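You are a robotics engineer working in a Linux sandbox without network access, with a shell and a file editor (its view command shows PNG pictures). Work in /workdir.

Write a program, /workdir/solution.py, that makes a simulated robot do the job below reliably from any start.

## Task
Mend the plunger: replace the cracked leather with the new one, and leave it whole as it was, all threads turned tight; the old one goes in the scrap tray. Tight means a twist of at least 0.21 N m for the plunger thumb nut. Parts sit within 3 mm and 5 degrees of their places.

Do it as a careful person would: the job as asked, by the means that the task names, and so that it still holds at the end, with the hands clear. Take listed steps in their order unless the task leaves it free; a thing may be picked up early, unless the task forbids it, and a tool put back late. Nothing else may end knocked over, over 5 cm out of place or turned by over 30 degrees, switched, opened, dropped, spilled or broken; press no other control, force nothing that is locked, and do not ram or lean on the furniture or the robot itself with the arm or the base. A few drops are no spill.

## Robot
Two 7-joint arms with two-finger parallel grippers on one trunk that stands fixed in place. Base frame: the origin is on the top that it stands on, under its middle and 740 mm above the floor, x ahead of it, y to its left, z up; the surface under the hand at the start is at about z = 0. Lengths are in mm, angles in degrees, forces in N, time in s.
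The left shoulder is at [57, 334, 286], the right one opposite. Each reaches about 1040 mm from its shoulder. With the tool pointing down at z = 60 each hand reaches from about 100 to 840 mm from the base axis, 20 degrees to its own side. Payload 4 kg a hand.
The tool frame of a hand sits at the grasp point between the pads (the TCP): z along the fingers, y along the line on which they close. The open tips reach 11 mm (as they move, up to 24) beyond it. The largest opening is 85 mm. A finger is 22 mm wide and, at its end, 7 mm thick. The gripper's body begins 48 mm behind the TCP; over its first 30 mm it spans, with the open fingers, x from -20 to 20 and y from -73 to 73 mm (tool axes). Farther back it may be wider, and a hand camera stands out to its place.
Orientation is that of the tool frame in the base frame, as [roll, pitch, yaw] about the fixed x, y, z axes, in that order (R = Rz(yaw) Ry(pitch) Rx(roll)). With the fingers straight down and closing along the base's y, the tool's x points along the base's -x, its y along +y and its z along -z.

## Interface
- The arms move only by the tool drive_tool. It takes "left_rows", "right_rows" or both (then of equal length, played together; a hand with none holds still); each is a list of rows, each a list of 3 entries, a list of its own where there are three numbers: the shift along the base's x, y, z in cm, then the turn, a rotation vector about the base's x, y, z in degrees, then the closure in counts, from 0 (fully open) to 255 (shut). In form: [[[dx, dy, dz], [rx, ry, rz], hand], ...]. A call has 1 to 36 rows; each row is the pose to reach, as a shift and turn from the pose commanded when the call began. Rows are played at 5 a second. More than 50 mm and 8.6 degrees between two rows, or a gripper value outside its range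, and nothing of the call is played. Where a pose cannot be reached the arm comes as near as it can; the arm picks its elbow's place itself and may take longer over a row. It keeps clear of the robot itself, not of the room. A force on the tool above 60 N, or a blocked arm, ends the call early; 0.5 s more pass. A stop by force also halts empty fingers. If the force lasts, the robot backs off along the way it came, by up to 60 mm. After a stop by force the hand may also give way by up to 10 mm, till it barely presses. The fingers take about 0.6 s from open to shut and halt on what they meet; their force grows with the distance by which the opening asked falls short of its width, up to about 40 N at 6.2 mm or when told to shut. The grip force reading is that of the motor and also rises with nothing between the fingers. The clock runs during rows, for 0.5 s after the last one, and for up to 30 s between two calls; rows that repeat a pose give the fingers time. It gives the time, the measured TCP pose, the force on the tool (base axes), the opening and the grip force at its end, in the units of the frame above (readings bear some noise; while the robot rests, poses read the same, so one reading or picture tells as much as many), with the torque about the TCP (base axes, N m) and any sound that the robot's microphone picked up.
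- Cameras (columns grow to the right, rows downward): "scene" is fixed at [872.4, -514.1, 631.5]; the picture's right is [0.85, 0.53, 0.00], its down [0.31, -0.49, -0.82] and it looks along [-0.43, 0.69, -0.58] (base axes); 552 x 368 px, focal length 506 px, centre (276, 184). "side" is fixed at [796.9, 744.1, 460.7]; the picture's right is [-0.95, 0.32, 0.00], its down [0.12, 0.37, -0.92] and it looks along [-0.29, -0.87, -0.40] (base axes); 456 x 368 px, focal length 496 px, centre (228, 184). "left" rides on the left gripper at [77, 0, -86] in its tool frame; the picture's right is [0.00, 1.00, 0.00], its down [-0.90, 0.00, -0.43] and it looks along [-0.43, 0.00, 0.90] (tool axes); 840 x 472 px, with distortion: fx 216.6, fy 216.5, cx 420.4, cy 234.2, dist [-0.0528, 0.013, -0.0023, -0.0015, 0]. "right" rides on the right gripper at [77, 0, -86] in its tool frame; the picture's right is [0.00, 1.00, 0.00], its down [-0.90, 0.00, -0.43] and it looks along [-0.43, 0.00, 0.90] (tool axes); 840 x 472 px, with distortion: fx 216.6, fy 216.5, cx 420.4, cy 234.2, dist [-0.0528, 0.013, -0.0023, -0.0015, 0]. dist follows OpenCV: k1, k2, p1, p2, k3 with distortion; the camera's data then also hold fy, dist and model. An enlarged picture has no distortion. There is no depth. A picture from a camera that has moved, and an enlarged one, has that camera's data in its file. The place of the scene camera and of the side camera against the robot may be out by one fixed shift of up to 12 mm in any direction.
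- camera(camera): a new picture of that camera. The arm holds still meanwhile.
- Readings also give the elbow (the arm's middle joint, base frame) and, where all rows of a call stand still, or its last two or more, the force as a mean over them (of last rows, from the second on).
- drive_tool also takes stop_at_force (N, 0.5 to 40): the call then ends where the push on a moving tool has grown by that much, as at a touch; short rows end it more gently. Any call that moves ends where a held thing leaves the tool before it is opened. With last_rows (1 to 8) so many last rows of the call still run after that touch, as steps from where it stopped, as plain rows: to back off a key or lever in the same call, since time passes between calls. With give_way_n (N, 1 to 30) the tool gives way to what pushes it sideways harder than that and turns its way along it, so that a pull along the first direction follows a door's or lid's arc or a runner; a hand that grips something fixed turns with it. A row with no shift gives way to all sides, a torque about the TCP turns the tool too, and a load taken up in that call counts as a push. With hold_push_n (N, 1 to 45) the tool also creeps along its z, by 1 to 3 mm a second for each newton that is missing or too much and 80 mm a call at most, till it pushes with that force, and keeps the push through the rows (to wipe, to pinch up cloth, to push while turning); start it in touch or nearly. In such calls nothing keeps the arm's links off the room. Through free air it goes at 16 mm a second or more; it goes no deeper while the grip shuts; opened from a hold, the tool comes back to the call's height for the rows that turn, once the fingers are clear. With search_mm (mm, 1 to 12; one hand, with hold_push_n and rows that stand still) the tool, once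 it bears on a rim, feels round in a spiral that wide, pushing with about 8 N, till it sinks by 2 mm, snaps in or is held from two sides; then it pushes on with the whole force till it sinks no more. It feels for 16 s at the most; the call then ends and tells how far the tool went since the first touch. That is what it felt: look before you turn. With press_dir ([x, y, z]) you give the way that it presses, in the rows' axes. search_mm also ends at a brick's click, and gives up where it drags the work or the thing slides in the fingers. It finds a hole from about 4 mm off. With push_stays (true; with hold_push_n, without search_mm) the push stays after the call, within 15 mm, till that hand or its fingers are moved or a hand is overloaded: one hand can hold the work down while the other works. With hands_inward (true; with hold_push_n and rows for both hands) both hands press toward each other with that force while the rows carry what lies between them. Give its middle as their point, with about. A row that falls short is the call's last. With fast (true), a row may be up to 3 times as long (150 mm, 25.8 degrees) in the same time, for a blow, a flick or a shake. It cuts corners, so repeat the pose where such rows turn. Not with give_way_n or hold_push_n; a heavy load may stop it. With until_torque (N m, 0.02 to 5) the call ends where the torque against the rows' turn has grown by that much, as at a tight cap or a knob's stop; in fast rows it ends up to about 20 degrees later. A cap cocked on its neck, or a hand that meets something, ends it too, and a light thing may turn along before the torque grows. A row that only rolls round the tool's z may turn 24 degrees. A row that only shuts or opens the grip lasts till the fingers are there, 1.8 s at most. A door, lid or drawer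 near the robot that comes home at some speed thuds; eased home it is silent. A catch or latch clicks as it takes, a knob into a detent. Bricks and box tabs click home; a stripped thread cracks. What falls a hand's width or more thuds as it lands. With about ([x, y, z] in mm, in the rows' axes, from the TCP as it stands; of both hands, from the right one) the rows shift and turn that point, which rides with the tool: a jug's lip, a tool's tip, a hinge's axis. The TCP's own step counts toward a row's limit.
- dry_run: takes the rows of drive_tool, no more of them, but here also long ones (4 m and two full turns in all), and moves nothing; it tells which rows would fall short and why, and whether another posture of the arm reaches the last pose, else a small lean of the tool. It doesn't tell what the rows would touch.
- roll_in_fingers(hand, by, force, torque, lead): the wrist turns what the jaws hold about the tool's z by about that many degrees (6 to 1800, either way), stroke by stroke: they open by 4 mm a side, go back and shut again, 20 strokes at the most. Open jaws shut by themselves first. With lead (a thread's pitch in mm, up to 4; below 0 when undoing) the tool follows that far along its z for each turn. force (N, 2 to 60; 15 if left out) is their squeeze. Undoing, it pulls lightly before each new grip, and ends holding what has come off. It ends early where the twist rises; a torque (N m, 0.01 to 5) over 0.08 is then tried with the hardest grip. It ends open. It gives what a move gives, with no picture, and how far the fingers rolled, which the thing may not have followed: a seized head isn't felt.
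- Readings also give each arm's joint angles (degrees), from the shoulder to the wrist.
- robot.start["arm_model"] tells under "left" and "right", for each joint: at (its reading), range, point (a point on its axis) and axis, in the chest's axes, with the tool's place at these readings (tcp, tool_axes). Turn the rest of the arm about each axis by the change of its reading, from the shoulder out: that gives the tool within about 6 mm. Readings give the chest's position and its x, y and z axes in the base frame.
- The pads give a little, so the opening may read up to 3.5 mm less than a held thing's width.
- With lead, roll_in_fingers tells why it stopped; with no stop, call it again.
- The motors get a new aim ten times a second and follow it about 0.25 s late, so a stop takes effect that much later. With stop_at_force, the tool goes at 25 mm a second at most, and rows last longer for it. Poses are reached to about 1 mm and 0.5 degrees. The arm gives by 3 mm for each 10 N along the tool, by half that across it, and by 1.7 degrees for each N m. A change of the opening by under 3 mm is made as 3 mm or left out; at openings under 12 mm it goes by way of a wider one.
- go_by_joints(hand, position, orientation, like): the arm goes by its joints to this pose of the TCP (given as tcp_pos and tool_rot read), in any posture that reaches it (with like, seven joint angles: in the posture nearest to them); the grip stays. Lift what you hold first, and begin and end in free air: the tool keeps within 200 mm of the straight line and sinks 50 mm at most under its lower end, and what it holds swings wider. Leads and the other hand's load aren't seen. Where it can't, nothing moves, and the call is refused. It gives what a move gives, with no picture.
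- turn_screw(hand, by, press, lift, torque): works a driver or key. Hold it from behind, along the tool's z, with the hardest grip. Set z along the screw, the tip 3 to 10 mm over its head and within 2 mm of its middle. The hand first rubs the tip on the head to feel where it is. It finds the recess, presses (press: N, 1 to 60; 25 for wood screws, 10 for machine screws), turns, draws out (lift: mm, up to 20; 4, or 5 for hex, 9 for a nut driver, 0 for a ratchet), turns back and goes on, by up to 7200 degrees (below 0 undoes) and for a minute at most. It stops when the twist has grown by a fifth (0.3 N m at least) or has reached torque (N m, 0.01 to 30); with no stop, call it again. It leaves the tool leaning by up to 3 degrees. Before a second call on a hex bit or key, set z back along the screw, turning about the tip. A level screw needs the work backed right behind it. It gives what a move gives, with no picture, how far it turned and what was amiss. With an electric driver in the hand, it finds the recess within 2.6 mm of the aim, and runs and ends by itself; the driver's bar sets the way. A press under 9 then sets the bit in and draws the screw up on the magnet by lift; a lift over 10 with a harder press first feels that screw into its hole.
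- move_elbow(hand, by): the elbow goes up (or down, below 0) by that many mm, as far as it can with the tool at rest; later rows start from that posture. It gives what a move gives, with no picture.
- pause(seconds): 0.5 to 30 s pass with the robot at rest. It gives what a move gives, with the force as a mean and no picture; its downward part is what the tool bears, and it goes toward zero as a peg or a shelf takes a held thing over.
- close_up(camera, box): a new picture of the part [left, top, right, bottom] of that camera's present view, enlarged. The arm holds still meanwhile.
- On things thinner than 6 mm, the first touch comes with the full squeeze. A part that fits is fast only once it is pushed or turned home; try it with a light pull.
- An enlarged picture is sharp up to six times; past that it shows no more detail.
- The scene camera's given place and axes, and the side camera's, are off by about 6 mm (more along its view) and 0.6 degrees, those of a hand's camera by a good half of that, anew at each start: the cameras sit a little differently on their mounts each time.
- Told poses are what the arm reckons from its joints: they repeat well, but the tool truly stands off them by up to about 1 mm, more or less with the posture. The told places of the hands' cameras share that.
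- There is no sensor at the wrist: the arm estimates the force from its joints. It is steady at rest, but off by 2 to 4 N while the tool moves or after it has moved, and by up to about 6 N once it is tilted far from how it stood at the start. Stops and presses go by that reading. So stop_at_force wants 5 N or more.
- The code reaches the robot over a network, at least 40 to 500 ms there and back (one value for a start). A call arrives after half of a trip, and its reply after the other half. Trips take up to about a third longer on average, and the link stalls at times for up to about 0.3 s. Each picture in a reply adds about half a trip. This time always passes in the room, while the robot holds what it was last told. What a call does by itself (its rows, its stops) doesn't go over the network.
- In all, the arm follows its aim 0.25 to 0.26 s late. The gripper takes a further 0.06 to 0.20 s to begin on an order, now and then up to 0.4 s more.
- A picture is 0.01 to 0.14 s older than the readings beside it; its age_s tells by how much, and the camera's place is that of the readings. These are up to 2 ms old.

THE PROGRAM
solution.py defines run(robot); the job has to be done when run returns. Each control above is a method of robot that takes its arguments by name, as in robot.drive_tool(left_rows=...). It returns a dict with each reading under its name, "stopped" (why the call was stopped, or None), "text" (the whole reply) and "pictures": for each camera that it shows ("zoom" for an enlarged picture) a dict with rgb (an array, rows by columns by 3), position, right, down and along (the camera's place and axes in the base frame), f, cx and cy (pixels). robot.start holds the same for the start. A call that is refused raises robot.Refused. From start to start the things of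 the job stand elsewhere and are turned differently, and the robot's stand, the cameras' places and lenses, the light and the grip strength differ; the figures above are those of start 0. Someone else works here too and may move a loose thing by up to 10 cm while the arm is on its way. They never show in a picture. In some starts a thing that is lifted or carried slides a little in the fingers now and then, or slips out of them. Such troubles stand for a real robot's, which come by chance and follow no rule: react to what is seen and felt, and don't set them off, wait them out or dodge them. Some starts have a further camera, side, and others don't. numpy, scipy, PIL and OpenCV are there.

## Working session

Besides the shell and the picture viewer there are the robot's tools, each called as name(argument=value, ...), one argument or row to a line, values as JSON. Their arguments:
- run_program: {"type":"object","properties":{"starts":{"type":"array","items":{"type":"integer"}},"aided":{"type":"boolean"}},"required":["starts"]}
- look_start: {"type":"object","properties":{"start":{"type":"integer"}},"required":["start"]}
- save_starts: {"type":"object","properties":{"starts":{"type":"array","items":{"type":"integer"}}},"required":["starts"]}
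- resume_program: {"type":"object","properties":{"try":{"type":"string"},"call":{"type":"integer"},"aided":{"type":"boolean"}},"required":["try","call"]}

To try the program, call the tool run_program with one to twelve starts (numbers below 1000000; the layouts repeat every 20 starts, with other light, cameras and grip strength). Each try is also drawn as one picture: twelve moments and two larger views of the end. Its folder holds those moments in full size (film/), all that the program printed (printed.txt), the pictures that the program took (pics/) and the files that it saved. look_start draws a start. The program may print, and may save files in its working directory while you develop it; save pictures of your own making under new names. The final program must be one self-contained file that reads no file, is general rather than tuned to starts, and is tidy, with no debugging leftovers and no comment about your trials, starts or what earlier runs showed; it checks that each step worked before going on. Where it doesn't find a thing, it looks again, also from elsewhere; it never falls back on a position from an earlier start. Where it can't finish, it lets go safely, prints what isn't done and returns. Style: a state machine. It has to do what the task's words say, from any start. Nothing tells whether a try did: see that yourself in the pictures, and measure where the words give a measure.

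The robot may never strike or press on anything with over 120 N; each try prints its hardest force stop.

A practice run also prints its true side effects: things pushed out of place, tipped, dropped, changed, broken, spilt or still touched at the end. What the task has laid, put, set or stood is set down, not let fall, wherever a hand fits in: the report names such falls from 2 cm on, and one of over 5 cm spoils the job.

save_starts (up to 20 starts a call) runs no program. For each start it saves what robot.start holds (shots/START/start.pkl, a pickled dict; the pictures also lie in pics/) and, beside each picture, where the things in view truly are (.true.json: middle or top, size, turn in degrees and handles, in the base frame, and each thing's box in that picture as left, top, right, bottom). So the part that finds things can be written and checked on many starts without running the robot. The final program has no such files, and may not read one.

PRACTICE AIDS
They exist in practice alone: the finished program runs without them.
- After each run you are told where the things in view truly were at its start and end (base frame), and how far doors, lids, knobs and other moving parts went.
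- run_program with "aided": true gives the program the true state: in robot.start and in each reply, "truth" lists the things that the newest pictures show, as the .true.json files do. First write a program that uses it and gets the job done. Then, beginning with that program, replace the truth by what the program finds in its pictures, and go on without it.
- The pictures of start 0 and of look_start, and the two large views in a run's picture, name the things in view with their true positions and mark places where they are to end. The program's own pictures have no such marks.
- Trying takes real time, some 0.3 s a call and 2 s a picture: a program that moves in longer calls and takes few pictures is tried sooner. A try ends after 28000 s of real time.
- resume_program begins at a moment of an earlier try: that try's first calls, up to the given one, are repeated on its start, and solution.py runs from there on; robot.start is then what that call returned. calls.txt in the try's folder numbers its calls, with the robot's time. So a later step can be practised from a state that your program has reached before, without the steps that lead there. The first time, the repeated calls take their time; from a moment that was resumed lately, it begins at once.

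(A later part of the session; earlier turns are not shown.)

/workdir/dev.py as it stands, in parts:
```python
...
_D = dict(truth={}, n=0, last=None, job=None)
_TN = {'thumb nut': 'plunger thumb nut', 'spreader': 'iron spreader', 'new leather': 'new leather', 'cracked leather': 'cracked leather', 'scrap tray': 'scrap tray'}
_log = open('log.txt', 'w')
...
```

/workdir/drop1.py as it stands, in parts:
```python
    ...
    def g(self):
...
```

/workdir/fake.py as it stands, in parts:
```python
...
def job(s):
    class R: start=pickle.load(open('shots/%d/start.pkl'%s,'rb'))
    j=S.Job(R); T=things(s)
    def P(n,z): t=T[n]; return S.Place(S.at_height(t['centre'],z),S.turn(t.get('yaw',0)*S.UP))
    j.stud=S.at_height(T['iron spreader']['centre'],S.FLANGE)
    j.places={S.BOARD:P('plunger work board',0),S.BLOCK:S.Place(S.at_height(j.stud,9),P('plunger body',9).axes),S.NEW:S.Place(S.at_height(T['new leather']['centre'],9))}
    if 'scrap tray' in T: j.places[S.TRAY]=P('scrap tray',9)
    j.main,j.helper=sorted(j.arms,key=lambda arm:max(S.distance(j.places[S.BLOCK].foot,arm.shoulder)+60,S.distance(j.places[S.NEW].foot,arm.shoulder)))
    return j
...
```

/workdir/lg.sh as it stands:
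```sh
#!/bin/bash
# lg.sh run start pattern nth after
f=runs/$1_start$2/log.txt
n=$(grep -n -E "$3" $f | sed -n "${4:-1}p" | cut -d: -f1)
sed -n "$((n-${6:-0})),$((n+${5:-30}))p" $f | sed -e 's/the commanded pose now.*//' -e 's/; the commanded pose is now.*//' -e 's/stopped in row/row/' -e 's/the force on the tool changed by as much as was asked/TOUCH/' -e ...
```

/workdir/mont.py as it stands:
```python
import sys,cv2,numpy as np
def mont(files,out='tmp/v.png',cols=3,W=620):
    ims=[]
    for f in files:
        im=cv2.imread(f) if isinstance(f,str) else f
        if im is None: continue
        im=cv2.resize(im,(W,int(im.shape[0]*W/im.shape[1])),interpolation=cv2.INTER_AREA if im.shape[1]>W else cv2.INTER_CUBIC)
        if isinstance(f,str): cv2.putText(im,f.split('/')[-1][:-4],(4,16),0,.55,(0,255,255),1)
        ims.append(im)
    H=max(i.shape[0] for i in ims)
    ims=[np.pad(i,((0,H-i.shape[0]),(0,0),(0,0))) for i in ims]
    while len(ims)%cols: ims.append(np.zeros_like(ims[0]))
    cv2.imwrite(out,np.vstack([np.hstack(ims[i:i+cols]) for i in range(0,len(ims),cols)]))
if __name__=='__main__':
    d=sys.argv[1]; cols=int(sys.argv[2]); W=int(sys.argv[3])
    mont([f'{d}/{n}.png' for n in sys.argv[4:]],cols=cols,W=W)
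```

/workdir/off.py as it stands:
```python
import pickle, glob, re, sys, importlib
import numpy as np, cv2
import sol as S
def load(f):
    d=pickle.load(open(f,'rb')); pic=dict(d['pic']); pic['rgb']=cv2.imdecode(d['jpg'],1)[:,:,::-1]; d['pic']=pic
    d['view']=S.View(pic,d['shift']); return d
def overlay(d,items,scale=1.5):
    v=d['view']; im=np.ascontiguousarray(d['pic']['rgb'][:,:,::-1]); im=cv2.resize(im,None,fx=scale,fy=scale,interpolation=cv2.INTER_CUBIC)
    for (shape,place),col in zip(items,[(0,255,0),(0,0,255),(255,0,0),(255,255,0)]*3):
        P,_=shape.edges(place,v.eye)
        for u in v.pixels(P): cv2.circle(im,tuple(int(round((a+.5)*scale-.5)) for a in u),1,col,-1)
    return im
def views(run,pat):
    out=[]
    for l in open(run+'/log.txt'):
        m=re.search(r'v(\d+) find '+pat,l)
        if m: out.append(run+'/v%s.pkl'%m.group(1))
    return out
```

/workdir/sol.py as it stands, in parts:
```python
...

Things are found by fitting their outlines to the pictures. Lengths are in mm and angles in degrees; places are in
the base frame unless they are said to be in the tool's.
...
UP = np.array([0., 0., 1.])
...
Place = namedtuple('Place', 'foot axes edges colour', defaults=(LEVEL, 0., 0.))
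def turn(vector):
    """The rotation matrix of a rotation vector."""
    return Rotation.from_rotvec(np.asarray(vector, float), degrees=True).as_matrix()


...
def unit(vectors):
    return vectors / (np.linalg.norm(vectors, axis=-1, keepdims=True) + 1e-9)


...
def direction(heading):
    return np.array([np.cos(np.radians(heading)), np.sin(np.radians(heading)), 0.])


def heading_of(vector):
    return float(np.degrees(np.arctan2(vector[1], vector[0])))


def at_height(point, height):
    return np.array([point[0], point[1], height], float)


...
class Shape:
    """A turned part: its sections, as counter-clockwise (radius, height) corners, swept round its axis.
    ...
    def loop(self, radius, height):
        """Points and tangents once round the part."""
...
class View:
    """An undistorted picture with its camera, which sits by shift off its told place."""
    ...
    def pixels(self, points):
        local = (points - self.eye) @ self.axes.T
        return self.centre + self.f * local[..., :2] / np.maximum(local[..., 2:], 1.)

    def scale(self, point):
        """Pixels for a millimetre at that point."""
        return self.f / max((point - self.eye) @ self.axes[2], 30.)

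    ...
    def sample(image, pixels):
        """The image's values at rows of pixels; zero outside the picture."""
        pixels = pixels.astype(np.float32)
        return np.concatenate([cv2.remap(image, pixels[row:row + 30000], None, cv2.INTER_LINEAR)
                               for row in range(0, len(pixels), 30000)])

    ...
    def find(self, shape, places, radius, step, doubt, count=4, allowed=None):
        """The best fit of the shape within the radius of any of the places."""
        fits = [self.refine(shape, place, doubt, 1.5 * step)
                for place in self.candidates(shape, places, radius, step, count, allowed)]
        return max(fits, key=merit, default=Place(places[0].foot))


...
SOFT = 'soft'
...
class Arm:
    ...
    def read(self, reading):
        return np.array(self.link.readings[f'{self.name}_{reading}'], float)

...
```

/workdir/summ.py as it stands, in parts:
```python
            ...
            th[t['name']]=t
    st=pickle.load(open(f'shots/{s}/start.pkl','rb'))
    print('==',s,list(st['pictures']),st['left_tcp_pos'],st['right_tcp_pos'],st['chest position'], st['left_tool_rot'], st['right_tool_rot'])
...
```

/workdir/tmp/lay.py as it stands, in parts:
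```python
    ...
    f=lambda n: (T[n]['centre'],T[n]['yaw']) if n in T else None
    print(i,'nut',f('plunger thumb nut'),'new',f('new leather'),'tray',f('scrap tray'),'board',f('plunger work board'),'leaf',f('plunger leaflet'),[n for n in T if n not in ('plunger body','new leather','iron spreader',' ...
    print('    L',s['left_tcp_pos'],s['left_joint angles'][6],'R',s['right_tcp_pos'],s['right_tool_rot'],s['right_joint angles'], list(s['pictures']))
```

View /workdir/tmp/v.png

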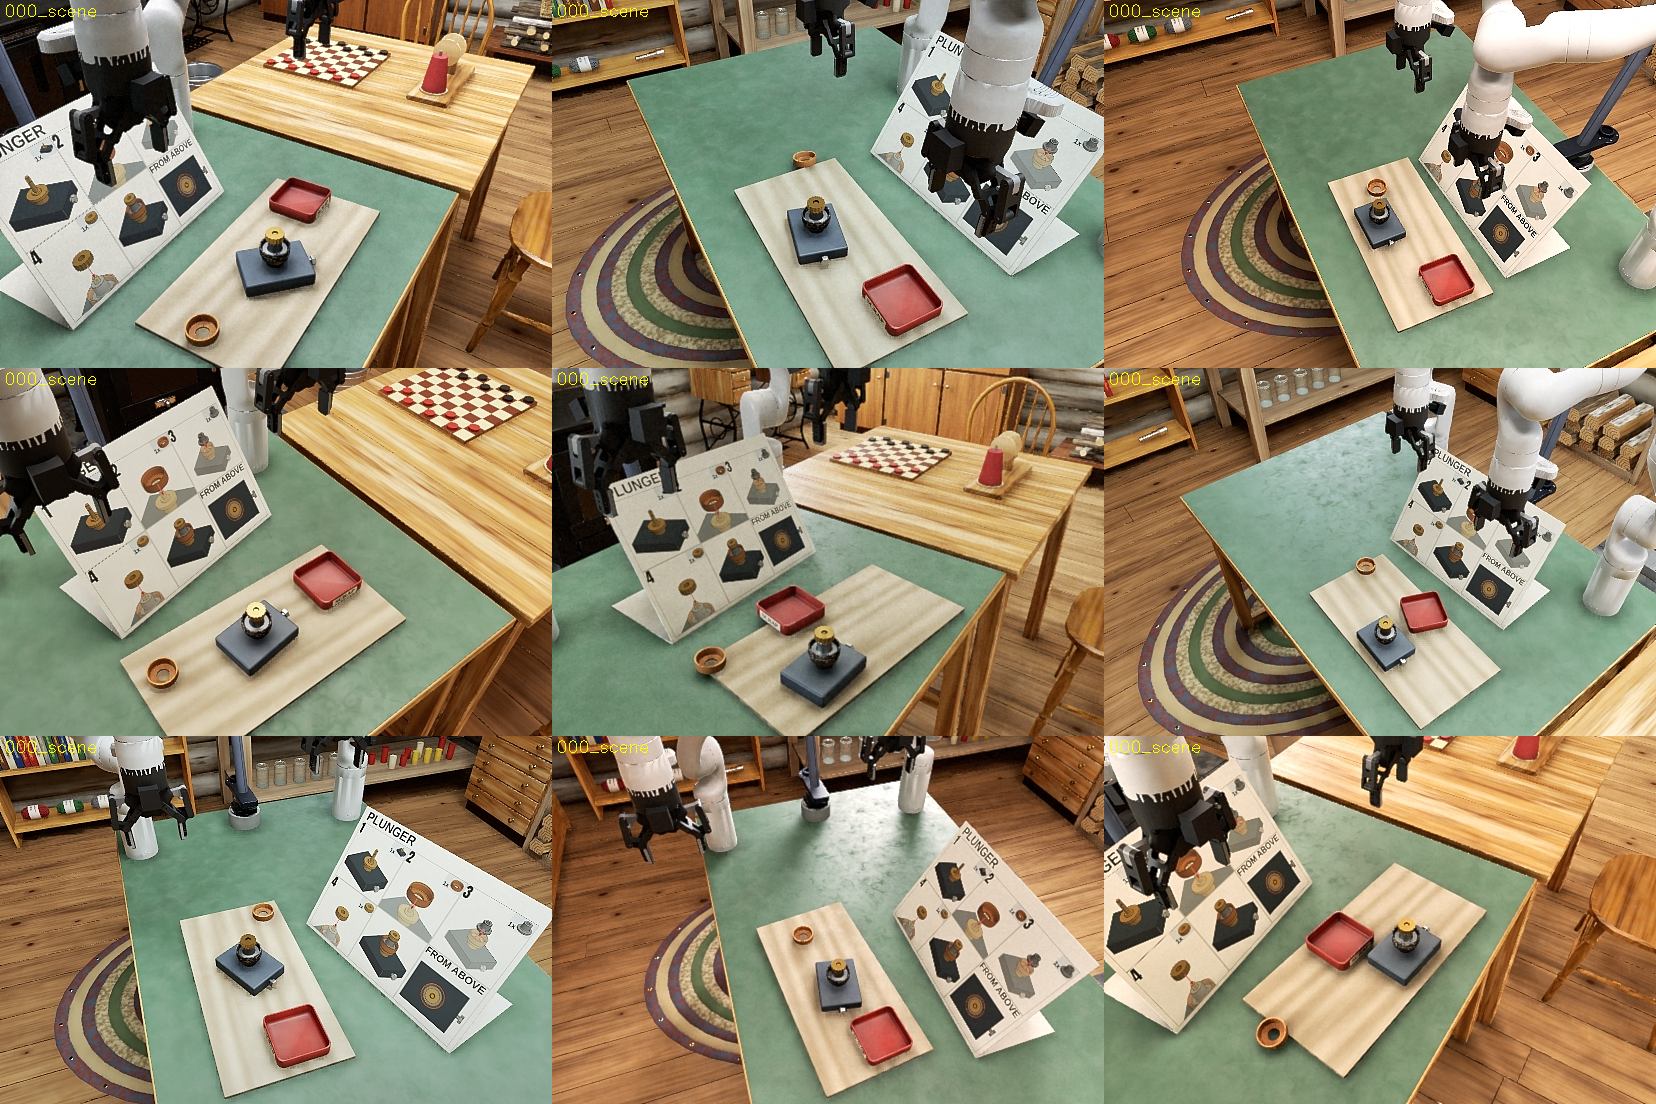

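```bash
cd /workdir; grep -H -E "SETBACK.*(slipped|left the tool|held thing)" runs/01[4-9]_*/log.txt runs/020_*/log.txt | grep -v "SETBACK \(read\|see\)" | sed -e 's/{.*//' -e 's/runs.//' -e 's/log.txt//' | cut -c1-170; for x in "020 92 1" "020 92 2" "020 98 1"; do set -- $x; echo == $x; W=200 ./lg.sh $1 $2 "SETBACK.*(slipped|left the tool|held thing)" $3 0 8 | grep -v " find "; done
```

```text
017_start40/: 348.0   SETBACK pull_spreader stopped in row 17 (left hand): the held thing left the tool; the commanded pose is now the measured one 
019_start73/: 358.2   SETBACK park stopped in row 11 (left hand): the held thing left the tool; the commanded pose is now the measured one 
019_start74/: 395.6   SETBACK pull_spreader stopped in row 7 (right hand): the held thing left the tool; the commanded pose is now the measured one 
020_start92/: 297.0   SETBACK park stopped in row 4 (right hand): the held thing left the tool; the commanded pose is now the measured one 
020_start92/: 782.6   SETBACK fit stopped in row 6 (right hand): the held thing left the tool; the commanded pose is now the measured one 
020_start98/: 760.9   SETBACK fit stopped in row 4 (left hand): the held thing left the tool; the commanded pose is now the measured one 
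== 020 92 1
 281.4     #44 driv r [559.1,-105,121.9] [180,0,-45] F [-2.7,-2,0.7] Tz 0.14 o 31.1 g 42.3 j [31,42,13,80,-10,59,-61]  
 289.7     #45 driv r [559.2,-104.8,122.4] [180,-0,100] F [-0.5,-1.1,-0.3] Tz 0.02 o 31.1 g 42.7 j [11,44,-23,79,19,59,61]  
 291.4     #46 driv r [558.9,-104.9,125.6] [180,-0,100] F [-1.2,-0.3,-0.6] Tz -0.11 o 31.1 g 42.3 j [11,44,-23,79,18,59,61]  
 293.6     #47 driv r [559.1,-104.8,134.3] [180,-0,100] F [-1.6,-1,-1.9] Tz 0.13 o 31.1 g 42.8 j [11,43,-23,79,18,61,61]  
 293.6   v048 hold thumb nut lifted [-0.4,0.2,26.1] lean -0.0 moved [-0.4,0.2,-0.7] e0.48 err [-0.2,0.4,-0.2] 0
 293.6 STATE park call 48 ['cracked leather','spreader'] thumb nut
 295.5     #49 driv r [558.9,-104.7,137] [180,-0,100] F [-1.1,1.1,-0.9] Tz 0.17 o 31.1 g 43.5 j [11,43,-24,78,18,61,61]  
 297.0     #50 driv r [562.1,-35.5,136.2] [-180,0,72] F [-0.1,-1.6,0.2] Tz 0.06 o 0.0 g 35.1 j [22,46,-16,69,13,65,32] row 4 (right hand): the held thing left the tool
 297.0   SETBACK park row 4 (right hand): the held thing left the tool
== 020 92 2
 773.5     #315 driv r [590.6,73.7,65.5] [180,0,40] F [-1.1,-1.7,-0.4] Tz 0.11 o 55.6 g 0.1 j [34,62,-9,47,8,70,-1]  
 776.2     #316 driv r [591.4,73.4,36] [180,-0,40] F [-1.4,-2.3,0.4] Tz 0.01 o 55.6 g 0.2 j [33,64,-9,49,8,66,-1]  
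 778.0     #317 driv r [591.2,73.5,35.7] [180,-0,40] F [-1.5,-1.9,-0.2] Tz 0.09 o 30.4 g 42.9 j [33,64,-9,49,8,66,-1]  
 778.0   v318 hold thumb nut standing [-1.8,0.2,27.1] lean -0.0 moved [-1.8,0.2,0.4] e0.57 err [-0.5,0.6,0.4] 0
 780.1     #319 driv r [591.4,73.9,50.8] [180,-0,40] F [0,-2.2,-1.4] Tz 0.08 o 30.4 g 42.3 j [33,63,-9,48,8,68,-1]  
 780.1   v320 hold thumb nut lifted [-1.9,0.2,27.2] lean -0.0 moved [-0.1,0,0.1] e0.57 err [-1,-0.2,0.4] 0
 780.1 STATE fit call 320 ['new leather','spreader'] thumb nut
 782.6     #321 driv r [591.3,74.1,138.7] [180,-0,40] F [0.2,-0.4,0.7] Tz -0.01 o 0.0 g 32.8 j [34,58,-9,42,8,79,0] row 6 (right hand): the held thing left the tool
 782.6   SETBACK fit row 6 (right hand): the held thing left the tool
== 020 98 1
 754.2     #340 driv l [498.2,178.2,51.3] [-180,0,-20] F [0.5,2,-2.3] Tz -0.04 o 30.3 g 36.8 j [16,40,-3,101,3,38,-2]  
 754.2   v341 hold thumb nut lifted [1.5,-0.5,26.8] lean -0.0 moved [-0.1,0,0.1] e0.55 err [-0.3,-0.1,0.5] 0
 754.2 STATE fit call 341 ['new leather','spreader'] thumb nut
 756.7     #342 driv l [498,177.9,138.1] [-180,0,-20] F [0.4,1.2,-0.9] Tz 0.04 o 30.3 g 37.0 j [16,31,-4,97,3,51,-2]  
 758.4     #343 driv l [554,125.7,137.7] [-180,-0,-20] F [0.7,2.5,-1] Tz -0.05 o 30.3 g 36.8 j [20,39,-4,82,3,57,-4]  
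 758.4   v344 hold thumb nut lifted [1.5,-0.5,26.9] lean -0.0 moved [-0.1,0,0.1] e0.59 err [-0.1,0.4,0.2] 0
 758.4   see True [602.7,109.5,58] ['2:0.71/1.00']
 760.9     #346 driv l [592.6,112.8,130.6] [180,0,-20] F [0.3,1.3,2.3] Tz 0.09 o 0.0 g 26.3 j [20,45,-3,72,3,63,-4] row 4 (left hand): the held thing left the tool
 760.9   SETBACK fit row 4 (left hand): the held thing left the tool
```

```bash
cd /workdir; cat > a6.py <<'E'
from off import *
import json
from multiprocessing import Pool
from sol import *
np.set_printoptions(precision=2, suppress=True, linewidth=200)
PAPER=[((-0.04,0.05),(-0.04,0.08),(110,255))]
LEAF=Shape([[(-1,-1,SOFT),(0.1,-1,SOFT),(0.1,0),(-1,0,SOFT)]],[(-6,0,PAPER)],(210,141))
def one(a):
    name,pic,t,b=a
    v=View(pic)
    board=Place(at_height(b['centre'],0),turn(b['yaw']*UP))
    fits=[]
    for side in (0,180):
        h=b['yaw']+side
        places=[Place(at_height(board.foot+250*direction(h+90),132.5),turn((h+d)*UP)@turn([70,0,0])) for d in range(-20,21,4)]
        fits.append(v.find(LEAF,places,170,10,(30,30,3,0,0,5)))
    f=max(fits,key=merit); g=min(fits,key=merit)
    n=unit(at_height(f.axes[:,2],0)); c=f.foot-48*n
    pts=LEAF.loop(-6,0)[0]@f.axes.T+f.foot; tint=v.sample(v.tint,v.pixels(pts)[None])[0]; tint=tint[tint[:,2]>0]
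    return '%s err %s yaw %.1f e%.2f c%.2f | other e%.2f c%.2f | tint %s'%(name,(c-t['centre'])[:2],(heading_of(f.axes[:,0])-t['yaw']+90)%180-90,f.edges,f.colour,g.edges,g.colour,np.median(tint,0))
jobs=[]
for s in range(20):
    t=json.load(open(glob.glob(f'shots/{s}/pics/*scene.true.json')[0])); d={x['name']:x for x in t}
    st=pickle.load(open(f'shots/{s}/start.pkl','rb'))
    jobs.append((s,st['pictures']['scene'],d['plunger leaflet'],d['plunger work board']))
for run in sorted(glob.glob('runs/019*')+glob.glob('runs/020*')):
    d=load(sorted(glob.glob(run+'/v*.pkl'))[0])
    if d['pic']['rgb'].shape[1]==552: jobs.append((run[-7:],d['pic'],d['truth']['plunger leaflet'],d['truth']['plunger work board']))
with Pool(2) as p:
    for o in p.imap(one,jobs): print(o)
E
time python3 a6.py
```

```text
Traceback (most recent call last):
  File "/workdir/a6.py", line 23, in <module>
    t=json.load(open(glob.glob(f'shots/{s}/pics/*scene.true.json')[0])); d={x['name']:x for x in t}
                                                                            ~^^^^^^^^
TypeError: string indices must be integers, not 'str'

real	0m0.274s
user	0m0.384s
sys	0m0.044s
```

```bash
cd /workdir; sed -i "s/\[0\])); d={x\['name'\]:x for x in t}/[0])); t=t if isinstance(t,list) else t.get('things',t); d={x['name']:x for x in t}/" a6.py; time python3 a6.py
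```

```text
Traceback (most recent call last):
  File "/workdir/a6.py", line 28, in <module>
    if d['pic']['rgb'].shape[1]==552: jobs.append((run[-7:],d['pic'],d['truth']['plunger leaflet'],d['truth']['plunger work board']))
                                                                                                   ~~~~~~~~~~^^^^^^^^^^^^^^^^^^^^^^
KeyError: 'plunger work board'

real	0m0.840s
user	0m0.883s
sys	0m0.052s
```

```bash
cd /workdir; python3 - <<'E'
s=open('a6.py').read()
s=s.replace("if d['pic']['rgb'].shape[1]==552: jobs.append((run[-7:],d['pic'],d['truth']['plunger leaflet'],d['truth']['plunger work board']))",
"j=jobs[int(run[-2:])%20]; jobs.append((run[-7:],d['pic'],d['truth'].get('plunger leaflet',j[2]),d['truth'].get('plunger work board',j[3])))")
open('a6.py','w').write(s)
E
time python3 a6.py
```

```text
0 err [  1.38 -29.66] yaw 2.8 e0.53 c0.78 | other e0.49 c0.28 | tint [ -0.     0.02 191.89]
1 err [ 3.46 14.54] yaw -0.5 e0.55 c0.90 | other e0.29 c0.56 | tint [ -0.02   0.01 198.38]
2 err [-11.48   1.67] yaw 0.6 e0.49 c0.78 | other e0.38 c0.69 | tint [  0.01   0.02 181.54]
3 err [ 2.67 32.61] yaw 0.6 e0.48 c0.92 | other e0.48 c0.67 | tint [  0.03   0.05 203.48]
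4 err [   7.07 -119.89] yaw 0.2 e0.53 c0.77 | other e0.48 c0.69 | tint [  0.02   0.06 140.08]
5 err [3.11 5.82] yaw -0.4 e0.58 c0.79 | other e0.30 c0.32 | tint [  0.     0.05 200.67]
6 err [-2.44  4.38] yaw -0.0 e0.55 c0.86 | other e0.36 c0.57 | tint [  0.04   0.06 184.57]
7 err [ 4.52 -0.91] yaw 0.0 e0.57 c0.78 | other e0.44 c0.46 | tint [  0.01   0.04 195.63]
8 err [-15.27  10.37] yaw 0.6 e0.57 c0.67 | other e0.32 c0.82 | tint [  0.02   0.03 181.8 ]
9 err [-0.27 -6.63] yaw -0.6 e0.50 c0.56 | other e0.36 c0.40 | tint [ -0.01   0.02 181.97]
10 err [ 3.73 13.08] yaw 0.4 e0.60 c0.67 | other e0.46 c0.63 | tint [  0.03   0.05 175.22]
11 err [-13.53  12.26] yaw -0.2 e0.63 c0.94 | other e0.44 c0.86 | tint [  0.01   0.04 206.23]
12 err [-21.69 -17.19] yaw 0.6 e0.54 c0.89 | other e0.46 c0.60 | tint [  0.02   0.05 168.56]
13 err [-2.73 28.75] yaw -1.8 e0.62 c0.73 | other e0.60 c0.18 | tint [  0.01   0.04 188.84]
14 err [-0.32  4.18] yaw 0.6 e0.57 c0.97 | other e0.38 c0.15 | tint [ -0.01   0.02 212.75]
15 err [-3.07  5.82] yaw -0.2 e0.60 c0.67 | other e0.48 c0.46 | tint [ -0.01   0.03 165.04]
16 err [-5.86 58.84] yaw -0.5 e0.50 c1.00 | other e0.46 c0.45 | tint [  0.04   0.05 222.96]
17 err [70.86 52.25] yaw -17.0 e0.56 c0.70 | other e0.55 c0.14 | tint [ -0.01   0.03 153.65]
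18 err [-12.79   1.22] yaw -0.2 e0.54 c0.63 | other e0.57 c0.32 | tint [  0.04   0.08 199.11]
19 err [ -9.64 -18.23] yaw 0.7 e0.56 c0.87 | other e0.25 c0.50 | tint [  0.01   0.05 213.41]
start61 err [-3.08  4.22] yaw -0.2 e0.65 c0.90 | other e0.45 c0.62 | tint [ -0.01   0.02 202.32]
start62 err [2.71 4.18] yaw 1.2 e0.57 c1.00 | other e0.49 c0.53 | tint [  0.01   0.07 175.95]
start63 err [-18.35  -3.77] yaw 0.0 e0.59 c0.92 | other e0.38 c0.43 | tint [  0.03   0.05 217.44]
start65 err [-9.77 -5.18] yaw 1.2 e0.49 c1.00 | other e0.42 c0.15 | tint [  0.04   0.04 215.15]
start66 err [ 13.35 -10.43] yaw -0.8 e0.57 c0.86 | other e0.38 c0.77 | tint [  0.     0.04 192.07]
start67 err [ 1.55 -0.23] yaw 0.2 e0.65 c0.89 | other e0.57 c0.89 | tint [ -0.     0.02 182.27]
start69 err [16.22 19.04] yaw -0.5 e0.49 c0.68 | other e0.29 c0.53 | tint [  0.01   0.05 183.11]
start72 err [-1.35  5.74] yaw -0.0 e0.53 c0.68 | other e0.32 c0.22 | tint [ -0.01   0.02 206.82]
start73 err [ -9.24 -17.21] yaw -0.4 e0.53 c1.00 | other e0.41 c0.61 | tint [  0.01   0.03 160.25]
start74 err [21.57  6.44] yaw 0.1 e0.55 c0.89 | other e0.64 c0.23 | tint [ -0.02   0.01 207.92]
start76 err [-5.69 42.92] yaw -1.1 e0.54 c1.00 | other e0.36 c0.80 | tint [  0.     0.02 248.85]
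start78 err [-7.78 -8.36] yaw -0.1 e0.60 c0.78 | other e0.48 c0.53 | tint [  0.     0.04 184.68]
start81 err [  1.13 -19.07] yaw 5.4 e0.53 c0.89 | other e0.47 c0.47 | tint [  0.03   0.04 188.81]
start82 err [-20.95 -16.86] yaw -0.3 e0.51 c0.99 | other e0.60 c0.68 | tint [  0.01   0.02 214.12]
start83 err [  7.8  -21.12] yaw 0.2 e0.57 c0.89 | other e0.37 c0.56 | tint [  0.02   0.04 173.7 ]
start85 err [ 1.84 20.08] yaw 0.9 e0.58 c0.95 | other e0.40 c0.58 | tint [  0.02   0.03 208.09]
start87 err [-4.41 -9.71] yaw 1.0 e0.62 c0.79 | other e0.44 c0.83 | tint [  0.01   0.04 208.27]
start88 err [ -3.81 -15.43] yaw 3.3 e0.46 c0.89 | other e0.45 c0.56 | tint [  0.     0.03 180.01]
start91 err [-22.97   2.93] yaw -1.3 e0.54 c1.00 | other e0.37 c0.35 | tint [  0.01   0.02 202.11]
start92 err [3.39 0.43] yaw -0.5 e0.53 c0.93 | other e0.43 c0.53 | tint [  0.     0.03 204.55]
start93 err [-3.14  4.95] yaw -1.3 e0.62 c0.92 | other e0.44 c0.67 | tint [ -0.03   0.   226.37]
start94 err [-6.79 43.17] yaw 0.2 e0.44 c1.00 | other e0.36 c0.30 | tint [ -0.     0.   253.15]
start96 err [-8.81 64.07] yaw -0.3 e0.55 c1.00 | other e0.34 c0.68 | tint [  0.02   0.04 185.54]
start98 err [-9.67 -3.56] yaw -0.4 e0.51 c0.76 | other e0.49 c0.71 | tint [  0.02   0.04 197.84]
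real	0m4.283s
user	0m7.776s
sys	0m0.123s
```

```bash
cd /workdir; cat > a7.py <<'E'
exec(open('a6.py').read().split('with Pool')[0])
from mont import mont
ims=[]
for name,pic,t,b in jobs:
    if name not in (16,'start96','start82','start81','start91','start94'): continue
    v=View(pic); h=t['yaw']
    if (np.array(b['centre'])-t['centre'])@direction(h-90)<0: h+=180
    pl=Place(at_height(np.array(t['centre'])+48*direction(h-90),132.5),turn(h*UP)@turn([70,0,0]))
    ims.append(overlay(dict(view=v,pic=pic),[(LEAF,pl)],1.0))
mont(ims,'tmp/v.png',3,552)
E
python3 a7.py
```

```text
(no output)
```

View /workdir/tmp/v.png

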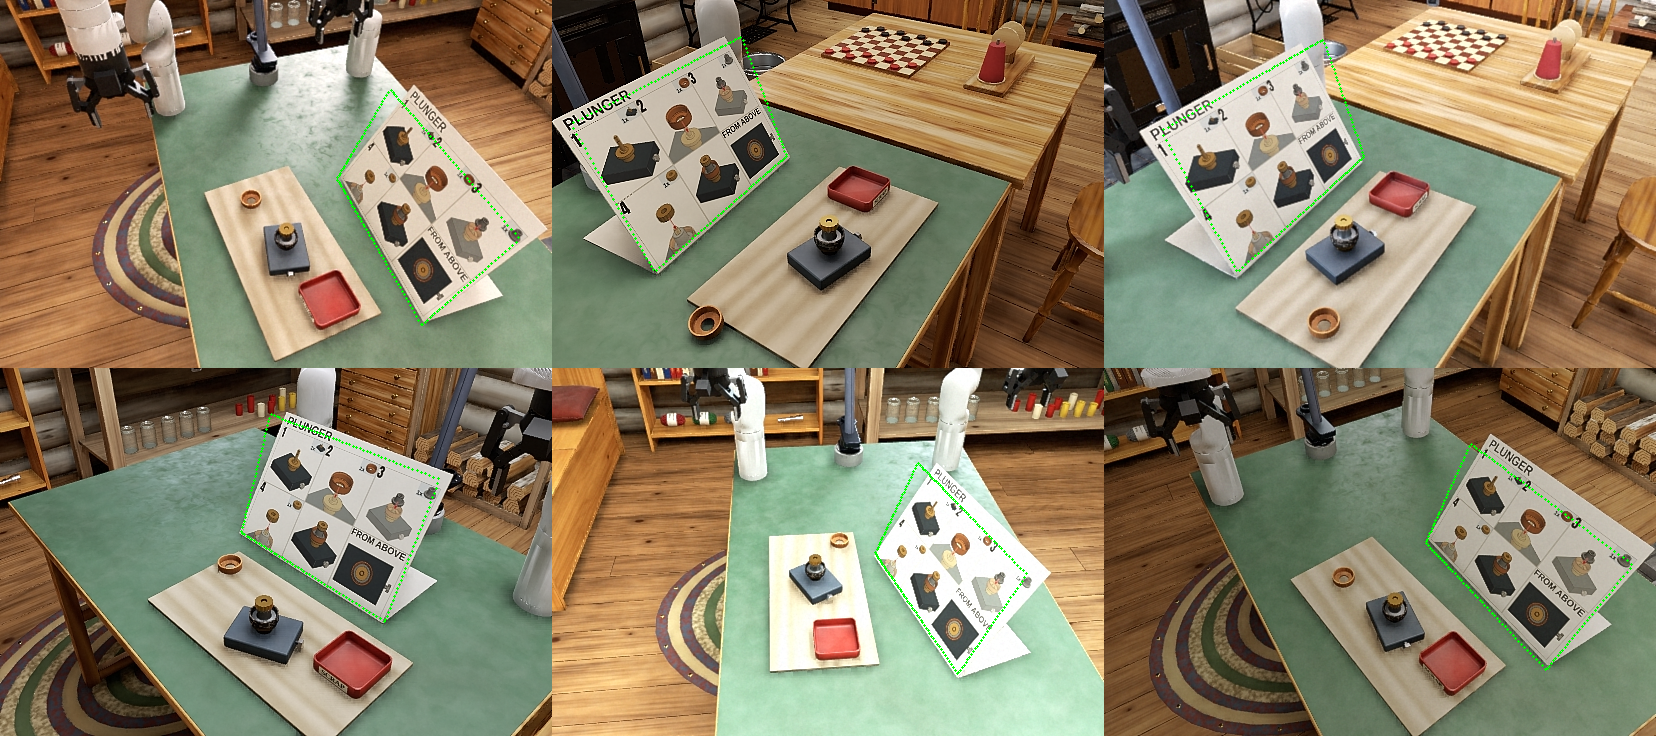

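```bash
cd /workdir; sed -i 's/(210,141)/(210,148.5)/; s/\[70,0,0\]/[63,0,0]/; s/c=f.foot-48\*n/c=f.foot-29.5*n/' a6.py; python3 a6.py | cut -d'|' -f1,2 | paste - - | column -t -s$'\t'
```

```text
bash: column: command not found
```

```bash
cd /workdir; python3 a6.py | cut -d'|' -f1,2 | sed 's/  */ /g; s/other //; s/start//' | paste - -
```

```text
0 err [ -1.23 -21.95] yaw 0.6 e0.64 c0.75 | e0.27 c0.40 	1 err [7.03 9.94] yaw -0.7 e0.73 c1.00 | e0.59 c0.41 
2 err [-1.12 -1.23] yaw 0.9 e0.77 c0.88 | e0.47 c0.33 	3 err [ 1.12 23.2 ] yaw 0.6 e0.59 c1.00 | e0.43 c0.38 
4 err [-9.29 11.75] yaw 1.1 e0.59 c0.98 | e0.49 c0.54 	5 err [ 0.52 -4.53] yaw 1.6 e0.55 c1.00 | e0.43 c0.45 
6 err [-3.3 -5.19] yaw -0.2 e0.49 c0.99 | e0.43 c0.41 	7 err [4.8 4.39] yaw 1.2 e0.73 c0.88 | e0.36 c0.67 
8 err [-13.87 3.89] yaw 0.7 e0.55 c0.75 | e0.55 c0.20 	9 err [-2.25 14.55] yaw -0.9 e0.65 c0.88 | e0.25 c0.79 
10 err [ 6.28 10.76] yaw -1.0 e0.68 c1.00 | e0.43 c0.65 	11 err [-21.41 14.34] yaw -0.3 e0.69 c1.00 | e0.43 c0.63 
12 err [ -7.3 -13.79] yaw 0.9 e0.71 c0.88 | e0.53 c0.21 	13 err [-3.59 20.73] yaw -2.0 e0.65 c0.90 | e0.32 c0.81 
14 err [-3.63 -0.53] yaw 0.7 e0.61 c1.00 | e0.40 c0.50 	15 err [6.89 5.06] yaw -0.5 e0.79 c0.88 | e0.48 c0.69 
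16 err [2.67 8.38] yaw -2.0 e0.68 c1.00 | e0.36 c0.60 	17 err [-12.85 -12.01] yaw -0.2 e0.54 c1.00 | e0.41 c0.28 
18 err [-13.74 4.64] yaw -0.2 e0.58 c0.61 | e0.55 c0.22 	19 err [ -3.33 -19.47] yaw 1.0 e0.74 c0.62 | e0.29 c0.41 
61 err [0.28 3.37] yaw -1.6 e0.74 c1.00 | e0.43 c0.88 	62 err [14.96 -7.47] yaw 1.0 e0.84 c0.99 | e0.39 c0.48 
63 err [ 15.05 -10.73] yaw 0.4 e0.84 c0.97 | e0.38 c0.35 	65 err [13.73 2.7 ] yaw 1.5 e0.74 c0.89 | e0.42 c0.45 
66 err [13.01 -3.46] yaw 0.5 e0.74 c1.00 | e0.49 c0.47 	67 err [3.98 4.49] yaw 0.4 e0.77 c1.00 | e0.52 c0.64 
69 err [15.65 9.99] yaw -1.1 e0.69 c0.98 | e0.45 c0.36 	72 err [-0.74 6.88] yaw -1.4 e0.60 c0.75 | e0.35 c0.27 
73 err [-5.88 3.88] yaw 0.6 e0.72 c0.75 | e0.49 c0.25 	74 err [11.24 5.38] yaw -1.2 e0.75 c1.00 | e0.46 c0.60 
76 err [ 0.22 -7.27] yaw -2.4 e0.69 c1.00 | e0.45 c0.59 	78 err [ -2.58 -11.79] yaw 1.0 e0.70 c0.75 | e0.48 c0.39 
81 err [13.25 -8.55] yaw -0.1 e0.81 c1.00 | e0.29 c0.61 	82 err [ 8.21 -16.96] yaw 0.5 e0.79 c0.94 | e0.31 c0.53 
83 err [ 5.48 -4.57] yaw -0.9 e0.69 c1.00 | e0.51 c0.38 	85 err [ 1.81 14.28] yaw -0.8 e0.75 c1.00 | e0.30 c0.67 
87 err [ -4.03 -10.72] yaw 2.1 e0.69 c0.88 | e0.44 c0.73 	88 err [-6.83 17.46] yaw -0.1 e0.60 c0.75 | e0.37 c0.38 
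91 err [7.38 6.89] yaw -0.6 e0.84 c0.97 | e0.56 c0.57 	92 err [7.47 1.59] yaw -0.7 e0.73 c1.00 | e0.44 c0.36 
93 err [2.49 3.18] yaw -1.9 e0.84 c1.00 | e0.35 c0.50 	94 err [18.15 -2.54] yaw 0.2 e0.59 c0.98 | e0.33 c0.54 
96 err [-3.01 17.39] yaw -0.1 e0.76 c1.00 | e0.43 c0.31 	98 err [-11.43 -1.96] yaw -0.3 e0.56 c0.75 | e0.49 c0.54 
```

```bash
cd /workdir; for s in 81 87 98; do echo "== $s"; grep -E "STATE|SETBACK|loose thumb|find thumb|hold thumb" runs/020_start$s/log.txt | awk '/SETBACK (screw_down|fit.*left the tool)/{f=1} f' | head -36 | sed -e 's/{.*plunger thumb nut.: (\([^)]*\)).*/\1/' -e 's/\.0\([],]\)/\1/g' -e 's/, /,/g' -e 's/thumb nut//g' -e "s/\['new leather','spreader'\]//" | cut -c1-130; done
```

```text
== 81
 499.1   SETBACK screw_down the nut is not between the fingers [505,124,16],180
 499.1 STATE recover call 191 ['new leather','spreader',''] None
 502.9 STATE fetch call 195  None
 506.0   v197 find  [503.8,124.4,19.3] axis [0.03,-0.05,-1] e0.80 c1.00 err [-1,0.1,-3.7] 180
 506.0   v197 find  [545.3,17.2,49.1] axis [-0.35,-0.93,0.1] e0.60 c1.00 err [37.8,-113.3,33.8] 180
 515.5   v200 find  [505.1,124.1,23.3] axis [-0,-0.01,-1] e0.59 c1.00 err [0.1,0.1,0.3] 180
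 515.5   v200 loose  [505,124.1,23.1] tilt 180 e0.59 c1.00 err [0,0.1,0.1] 180
 520.0   v204 find  [504.9,124.1,22.9] axis [-0.01,-0.02,-1] e0.55 c1.00 err [-0.1,0,-0.1] 180
 520.0   v204 loose  [505,124,23] tilt 180 e0.55 c1.00 err [0,0,-0] 180
 525.8   v208 hold  standing [5,0.1,13.1] lean -165.0 moved [1.4,0.1,0.5] e0.54 err [1.5,1,0.7] 180
 527.2   v210 hold  lifted [5,0.1,13.2] lean -165.0 moved [-0.1,-0,0.1] e0.53 err [1.4,-0.2,0.7] 180
 527.2 STATE park call 210  
 535.0   v214 hold  lifted [5.3,0,12.7] lean -165.0 moved [0.3,-0.1,-0.4] e0.54 err [1.9,-0.4,0.5] 115
 541.9 STATE fetch call 218  None
 548.3   v222 find  [438.7,32,23.1] axis [-0,-0,-1] e0.62 c1.00 err [-0.3,-0.1,0.1] 180
 548.3   v222 loose  [438.7,32,23] tilt 180 e0.62 c1.00 err [-0.3,-0,0] 180
 553.6   v226 find  [438.3,32.4,22.4] axis [-0,-0,-1] e0.64 c1.00 err [-0.7,0.4,-0.6] 180
 553.6   v226 loose  [438.8,32.1,22.8] tilt 180 e0.63 c1.00 err [-0.2,0.1,-0.2] 180
 560.8   v231 hold  standing [2.3,0.1,14.6] lean -150.0 moved [0.8,0.1,1.1] e0.66 err [0.8,0.6,1] 180
 562.2   v233 hold  lifted [2.4,0.1,14.5] lean -150.0 moved [0,-0,-0.1] e0.67 err [0.8,0.7,1.6] 180
 562.2 STATE park call 233  
 570.1   v237 hold  lifted [2.5,0.1,14.2] lean -150.0 moved [0.2,-0.1,-0.3] e0.67 err [0.4,-0.9,1.5] 100
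 577.1 STATE fetch call 241  None
 583.4   v245 find  [450.3,55.9,13.4] axis [-0,0.16,-0.99] e0.30 c0.92 err [-2.8,9.1,-17.5] 90
 583.4   v245 loose  [450,56.3,12.1] tilt 171 e0.30 c0.94 err [-3.1,9.5,-18.8] 90
 587.0   v248 find  [571.5,59.5,24.9] axis [0.02,1,0.04] e0.58 c1.00 err [118.6,18.5,1.1] 90
 587.0   v248 find  [570.6,56.2,49.5] axis [0.34,0.93,0.14] e0.48 c0.98 err [120,14.7,26.5] 90
 594.7   v251 find  [568.2,41.7,37.6] axis [-0.38,-0.04,0.92] e0.28 c0.66 err [112.5,-6.5,20.1] 90
 594.7   v251 loose  [568.1,41.5,37.5] tilt 23 e0.29 c0.67 err [112.5,-6.7,19.9] 90
 599.1   v254 find  [474.3,172.4,23.8] axis [0.01,0.96,0.28] e0.54 c0.92 err [21.4,131.1,1.7] 90
 599.1   v254 find  [515.1,-11,49.8] axis [-0.1,-0.99,0.07] e0.46 c0.77 err [61.4,-65.9,26.3] 90
 607.0   v257 find  [469.4,189.3,23] axis [-0.02,-1,-0.09] e0.28 c0.92 err [16.3,134.3,-1.7] 90
 607.0   v257 loose  [469.8,187.8,26] tilt 96 e0.29 c0.93 err [16.5,132.8,1.3] 90
 611.3   v260 find  [498,187.7,25.1] axis [0.03,-0.99,-0.12] e0.49 c0.85 err [45.1,132.7,0.2] 90
 611.3   v260 find  [510.4,-10.2,49.6] axis [-0.09,-0.99,0.07] e0.46 c0.76 err [56.7,-65.2,26.1] 90
 622.3   v263 find  [465.2,52.1,24.4] axis [-0.18,-0.98,-0.06] e0.64 c1.00 err [11,-2.8,-0] 90
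== 87
 744.4   SETBACK screw_down the nut is not between the fingers [589,-80,25],90
 744.4 STATE recover call 288 ['new leather','spreader',''] None
 750.3 STATE fetch call 292  None
 754.3   v294 find  [471.6,159.1,25] axis [0.09,0.97,0.22] e0.44 c1.00 err [-116.7,245.9,1.5] 90
 754.3   v294 find  [515.3,60.1,49.3] axis [0.33,0.94,0.1] e0.58 c0.95 err [-71.4,146.7,25] 90
 766.2   v297 find  [513.4,57.2,30.4] axis [0.02,0.26,0.96] e0.52 c0.26 err [-75.4,139,12.1] 90
 766.2   v297 loose  [513.4,57.2,30.3] tilt 15 e0.51 c0.26 err [-75.4,139.1,12] 90
 771.7   v300 find  [494.4,177.8,24.9] axis [0.04,-0.99,-0.12] e0.43 c1.00 err [-94.3,250.8,-0.9] 90
 771.7   v300 find  [486.6,40.8,49.8] axis [-0.98,0.18,0.11] e0.58 c0.81 err [-109.2,122.1,25.5] 90
 782.4   v303 find  [492.4,43.6,30.8] axis [-0.26,0.07,0.96] e0.52 c0.58 err [-98.4,124,12.6] 90
 782.4   v303 loose  [492,43.7,30] tilt 14 e0.52 c0.58 err [-98.7,124.1,11.8] 90
 788.2   v307 find  [508.3,40.3,37.2] axis [-0.16,0.12,0.98] e0.67 c0.26 err [-81.8,121.1,19.1] 90
 788.2   v307 loose  [508.3,40.2,35.9] tilt 12 e0.64 c0.28 err [-81.8,121.1,17.8] 90
 792.8   v310 find  [484.7,178.7,24.6] axis [-0.08,-0.98,-0.16] e0.47 c1.00 err [-104.8,251.8,-1.5] 90
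 792.8   v310 find  [531.1,42.8,50.1] axis [0.96,0.26,0.11] e0.58 c0.98 err [-51.1,124.6,25.9] 90
 804.7   v313 find  [532,34.8,37.9] axis [-0.41,0.04,0.91] e0.29 c0.66 err [-59.8,115.1,19.3] 90
 804.7   v313 loose  [532.4,34.8,37.7] tilt 26 e0.29 c0.55 err [-59.7,115.1,19] 90
 809.5   v316 find  [466,179.6,26] axis [0,-0.95,-0.3] e0.63 c1.00 err [-123,252.9,-1.1] 90
 809.5   v316 find  [518.3,19.5,49.5] axis [0.3,-0.95,0.09] e0.48 c0.99 err [-68.6,92.9,25.1] 90
 820.9   v319 find  [446.2,186.1,29] axis [-0.89,-0.45,-0.01] e0.38 c0.88 err [-149.1,262.9,3.9] 90
 820.9   v319 loose  [446.2,186.2,28.9] tilt 90 e0.41 c0.74 err [-149.1,263.1,4] 90
 826.3   v322 find  [498.3,178.3,24.2] axis [0.12,-0.98,-0.14] e0.45 c1.00 err [-89.9,251.4,-1.8] 90
 826.3   v322 find  [520.2,19.8,49.7] axis [0.58,-0.81,0.11] e0.49 c0.82 err [-64.7,94.1,25.5] 90
 840.5   v325 find  [264.3,-82.4,13.1] axis [-0.28,-0.24,0.93] e0.77 c1.00 err [-326.7,-4.1,-5.4] 90
 840.5   v325 find  [555.3,29.2,49.7] axis [1,0.09,-0.02] e0.55 c0.92 err [-26.7,109.9,24.5] 90
 854.8   v328 find  [273,-93.9,8] axis [-0.98,-0.12,0.14] e0.68 c0.73 err [-322.8,-14.8,-16] 90
 854.8   v328 loose  [272.3,-92.2,3.7] tilt 82 e0.73 c0.62 err [-323.6,-13,-20.3] 90
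 862.2   SETBACK fetch the left hand fell short of its aim [589,-80,25],90
 862.2 STATE recover call 330  None
 867.6   SETBACK read_stack the left hand fell short of its aim  []
 867.6   SETBACK recover the left hand fell short of its aim [589,-80,25],90
 867.6 STATE recover call 332  None
 872.4 STATE fetch call 336  None
 876.6   SETBACK fetch stopped in row 12 (left hand): the arm was blocked; the commanded pose is now the measured one [589,-80,25]
 876.6 STATE recover call 337  None
 881.8 STATE fetch call 340  None
== 98
 760.9   SETBACK fit stopped in row 4 (left hand): the held thing left the tool; the commanded pose is now the measured one [539,1
 760.9 STATE recover call 346  
 765.1 STATE fetch call 350  None
 768.4   v352 find  [566.4,449.8,25.5] axis [0.24,-0.96,-0.16] e0.19 c0.78 err [29.2,315.1,-0.6] 90
 768.4   v352 find  [643.7,122.5,52.3] axis [0.99,-0.12,0.12] e0.60 c0.94 err [111.6,-6.3,28.1] 90
 779.6   v355 find  [657.2,127.7,46.3] axis [0.99,-0.14,0.01] e0.36 c0.99 err [125.1,-1.3,21.4] 90
 779.6   v355 loose  [657,127.7,45.9] tilt 89 e0.35 c0.99 err [124.9,-1.3,21] 90
 783.4   v358 find  [559.6,449.4,25.6] axis [0.26,-0.95,-0.15] e0.19 c0.79 err [22.5,314.8,-0.5] 90
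 783.4   v358 find  [543.3,76.9,49.9] axis [0.99,-0.12,-0.12] e0.70 c0.47 err [11.2,-52,24] 90
 793.1   v361 find  [527.6,75.5,19.3] axis [0.99,-0.13,-0.11] e0.40 c0.87 err [-4.5,-53.4,-6.5] 90
 793.1   v361 loose  [527.5,75.5,19.1] tilt 96 e0.40 c0.87 err [-4.6,-53.3,-6.7] 90
 797.1   v364 find  [551.2,449.2,25.6] axis [0.29,-0.95,-0.15] e0.18 c0.79 err [14.2,314.6,-0.5] 90
 797.1   v364 find  [640.5,94.5,52.2] axis [0.98,-0.17,0.13] e0.59 c0.95 err [108.3,-34.8,28.1] 90
 807.8   v367 find  [656,100,49.8] axis [0.99,-0.15,0.06] e0.36 c0.99 err [123.9,-29.1,25.2] 90
 807.8   v367 loose  [656.1,99.8,50.1] tilt 87 e0.35 c0.98 err [124,-29.3,25.5] 90
 811.7   v370 find  [557.9,449.6,25.5] axis [0.28,-0.95,-0.15] e0.19 c0.80 err [20.9,314.9,-0.5] 90
 811.7   v370 find  [617.8,124.4,49.3] axis [0.63,0.77,0.09] e0.58 c1.00 err [83.2,1.8,24.9] 90
 818.9   v373 find  [639.6,120.2,48.4] axis [0.99,-0.13,-0.12] e0.61 c0.98 err [107.5,-8.7,22.6] 90
 818.9   v373 loose  [640.1,121.4,51.3] tilt 97 e0.61 c0.99 err [108,-7.5,25.5] 90
 824.4   v377 find  [656.8,123.2,48.9] axis [0.99,-0.09,-0.15] e0.40 c1.00 err [124.7,-5.4,22.9] 90
 824.4   v377 loose  [656.2,123,47.3] tilt 98 e0.41 c1.00 err [124.1,-5.6,21.4] 90
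 828.0   v380 find  [653.8,449.8,25.7] axis [0.26,-0.96,-0.14] e0.20 c0.74 err [116.7,315.1,-0.3] 90
 828.0   v380 find  [591.2,88.3,49.1] axis [-0.36,-0.92,0.17] e0.59 c1.00 err [49.7,-46.1,25.2] 90
 838.3   v383 find  [606.2,80.8,47.6] axis [0.31,-0.95,0.08] e0.35 c0.93 err [69.4,-53.8,23.2] 90
 838.3   v383 loose  [606.5,81.6,49.4] tilt 85 e0.35 c0.93 err [69.6,-53,25] 90
 843.2   v386 find  [660.1,449.6,25.4] axis [0.24,-0.96,-0.13] e0.21 c0.77 err [122.7,314.9,-0.5] 90
 843.2   v386 find  [578.2,113.6,48.4] axis [-0.96,0.1,0.26] e0.77 c0.45 err [32.5,-13.7,25.3] 90
 854.5   v389 find  [270.6,-146.4,12.6] axis [-0.35,-0.2,0.92] e0.75 c1.00 err [-270.9,-275.8,-6] 90
 854.5   v389 find  [537,114.4,49.7] axis [0.59,-0.81,-0.02] e0.55 c0.89 err [2.2,-19.2,24.5] 90
 867.7   v392 find  [256.1,-164.4,19.9] axis [0.87,-0.5,-0.02] e0.39 c0.67 err [-276.8,-295.9,-5.2] 90
 867.7   v392 loose  [254.9,-163.7,16.1] tilt 90 e0.40 c0.64 err [-278,-295.1,-8.9] 90
 873.6   v395 find  [651.8,450,25.8] axis [0.22,-0.97,-0.14] e0.21 c0.78 err [114.3,315.2,-0.2] 90
 873.6   v395 find  [578.4,105.6,49.3] axis [-0.96,-0.16,0.25] e0.59 c0.87 err [32.7,-23.6,26] 90
 883.2   v398 find  [573.6,110.9,47.4] axis [0.98,0.19,-0.04] e0.37 c0.65 err [41.5,-15.7,22.1] 90
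 883.2   v398 loose  [574.9,110.7,50.3] tilt 93 e0.35 c0.62 err [42.8,-16,24.9] 90
 883.2   SETBACK fetch the  cannot be made out [539,128,25],90
```

```bash
cd /workdir; cat > a8.py <<'E'
from off import *
from mont import mont
ims=[]
for a in sys.argv[3:]:
    r,n,th=a.split(':'); d=load(f'runs/{r}/v{n}.pkl'); im=overlay(d,[],1.0)
    t=d['truth'][{'n':'plunger thumb nut','s':'iron spreader','o':'cracked leather','l':'new leather'}[th]]
    u=d['view'].pixels(np.array([t['centre']]))[0]; cv2.circle(im,tuple(int(x) for x in u),int(30*d['view'].scale(np.array(t['centre']))),(255,0,255),1)
    cv2.putText(im,a,(4,16),0,.55,(0,255,255),1); ims.append(im)
mont(ims,'tmp/v.png',int(sys.argv[1]),int(sys.argv[2]))
E
python3 a8.py 2 840 020_start87:294:n 020_start98:352:n 020_start81:248:n 020_start81:245:n 020_start98:373:n 020_start81:263:n
```

```text
(no output)
```

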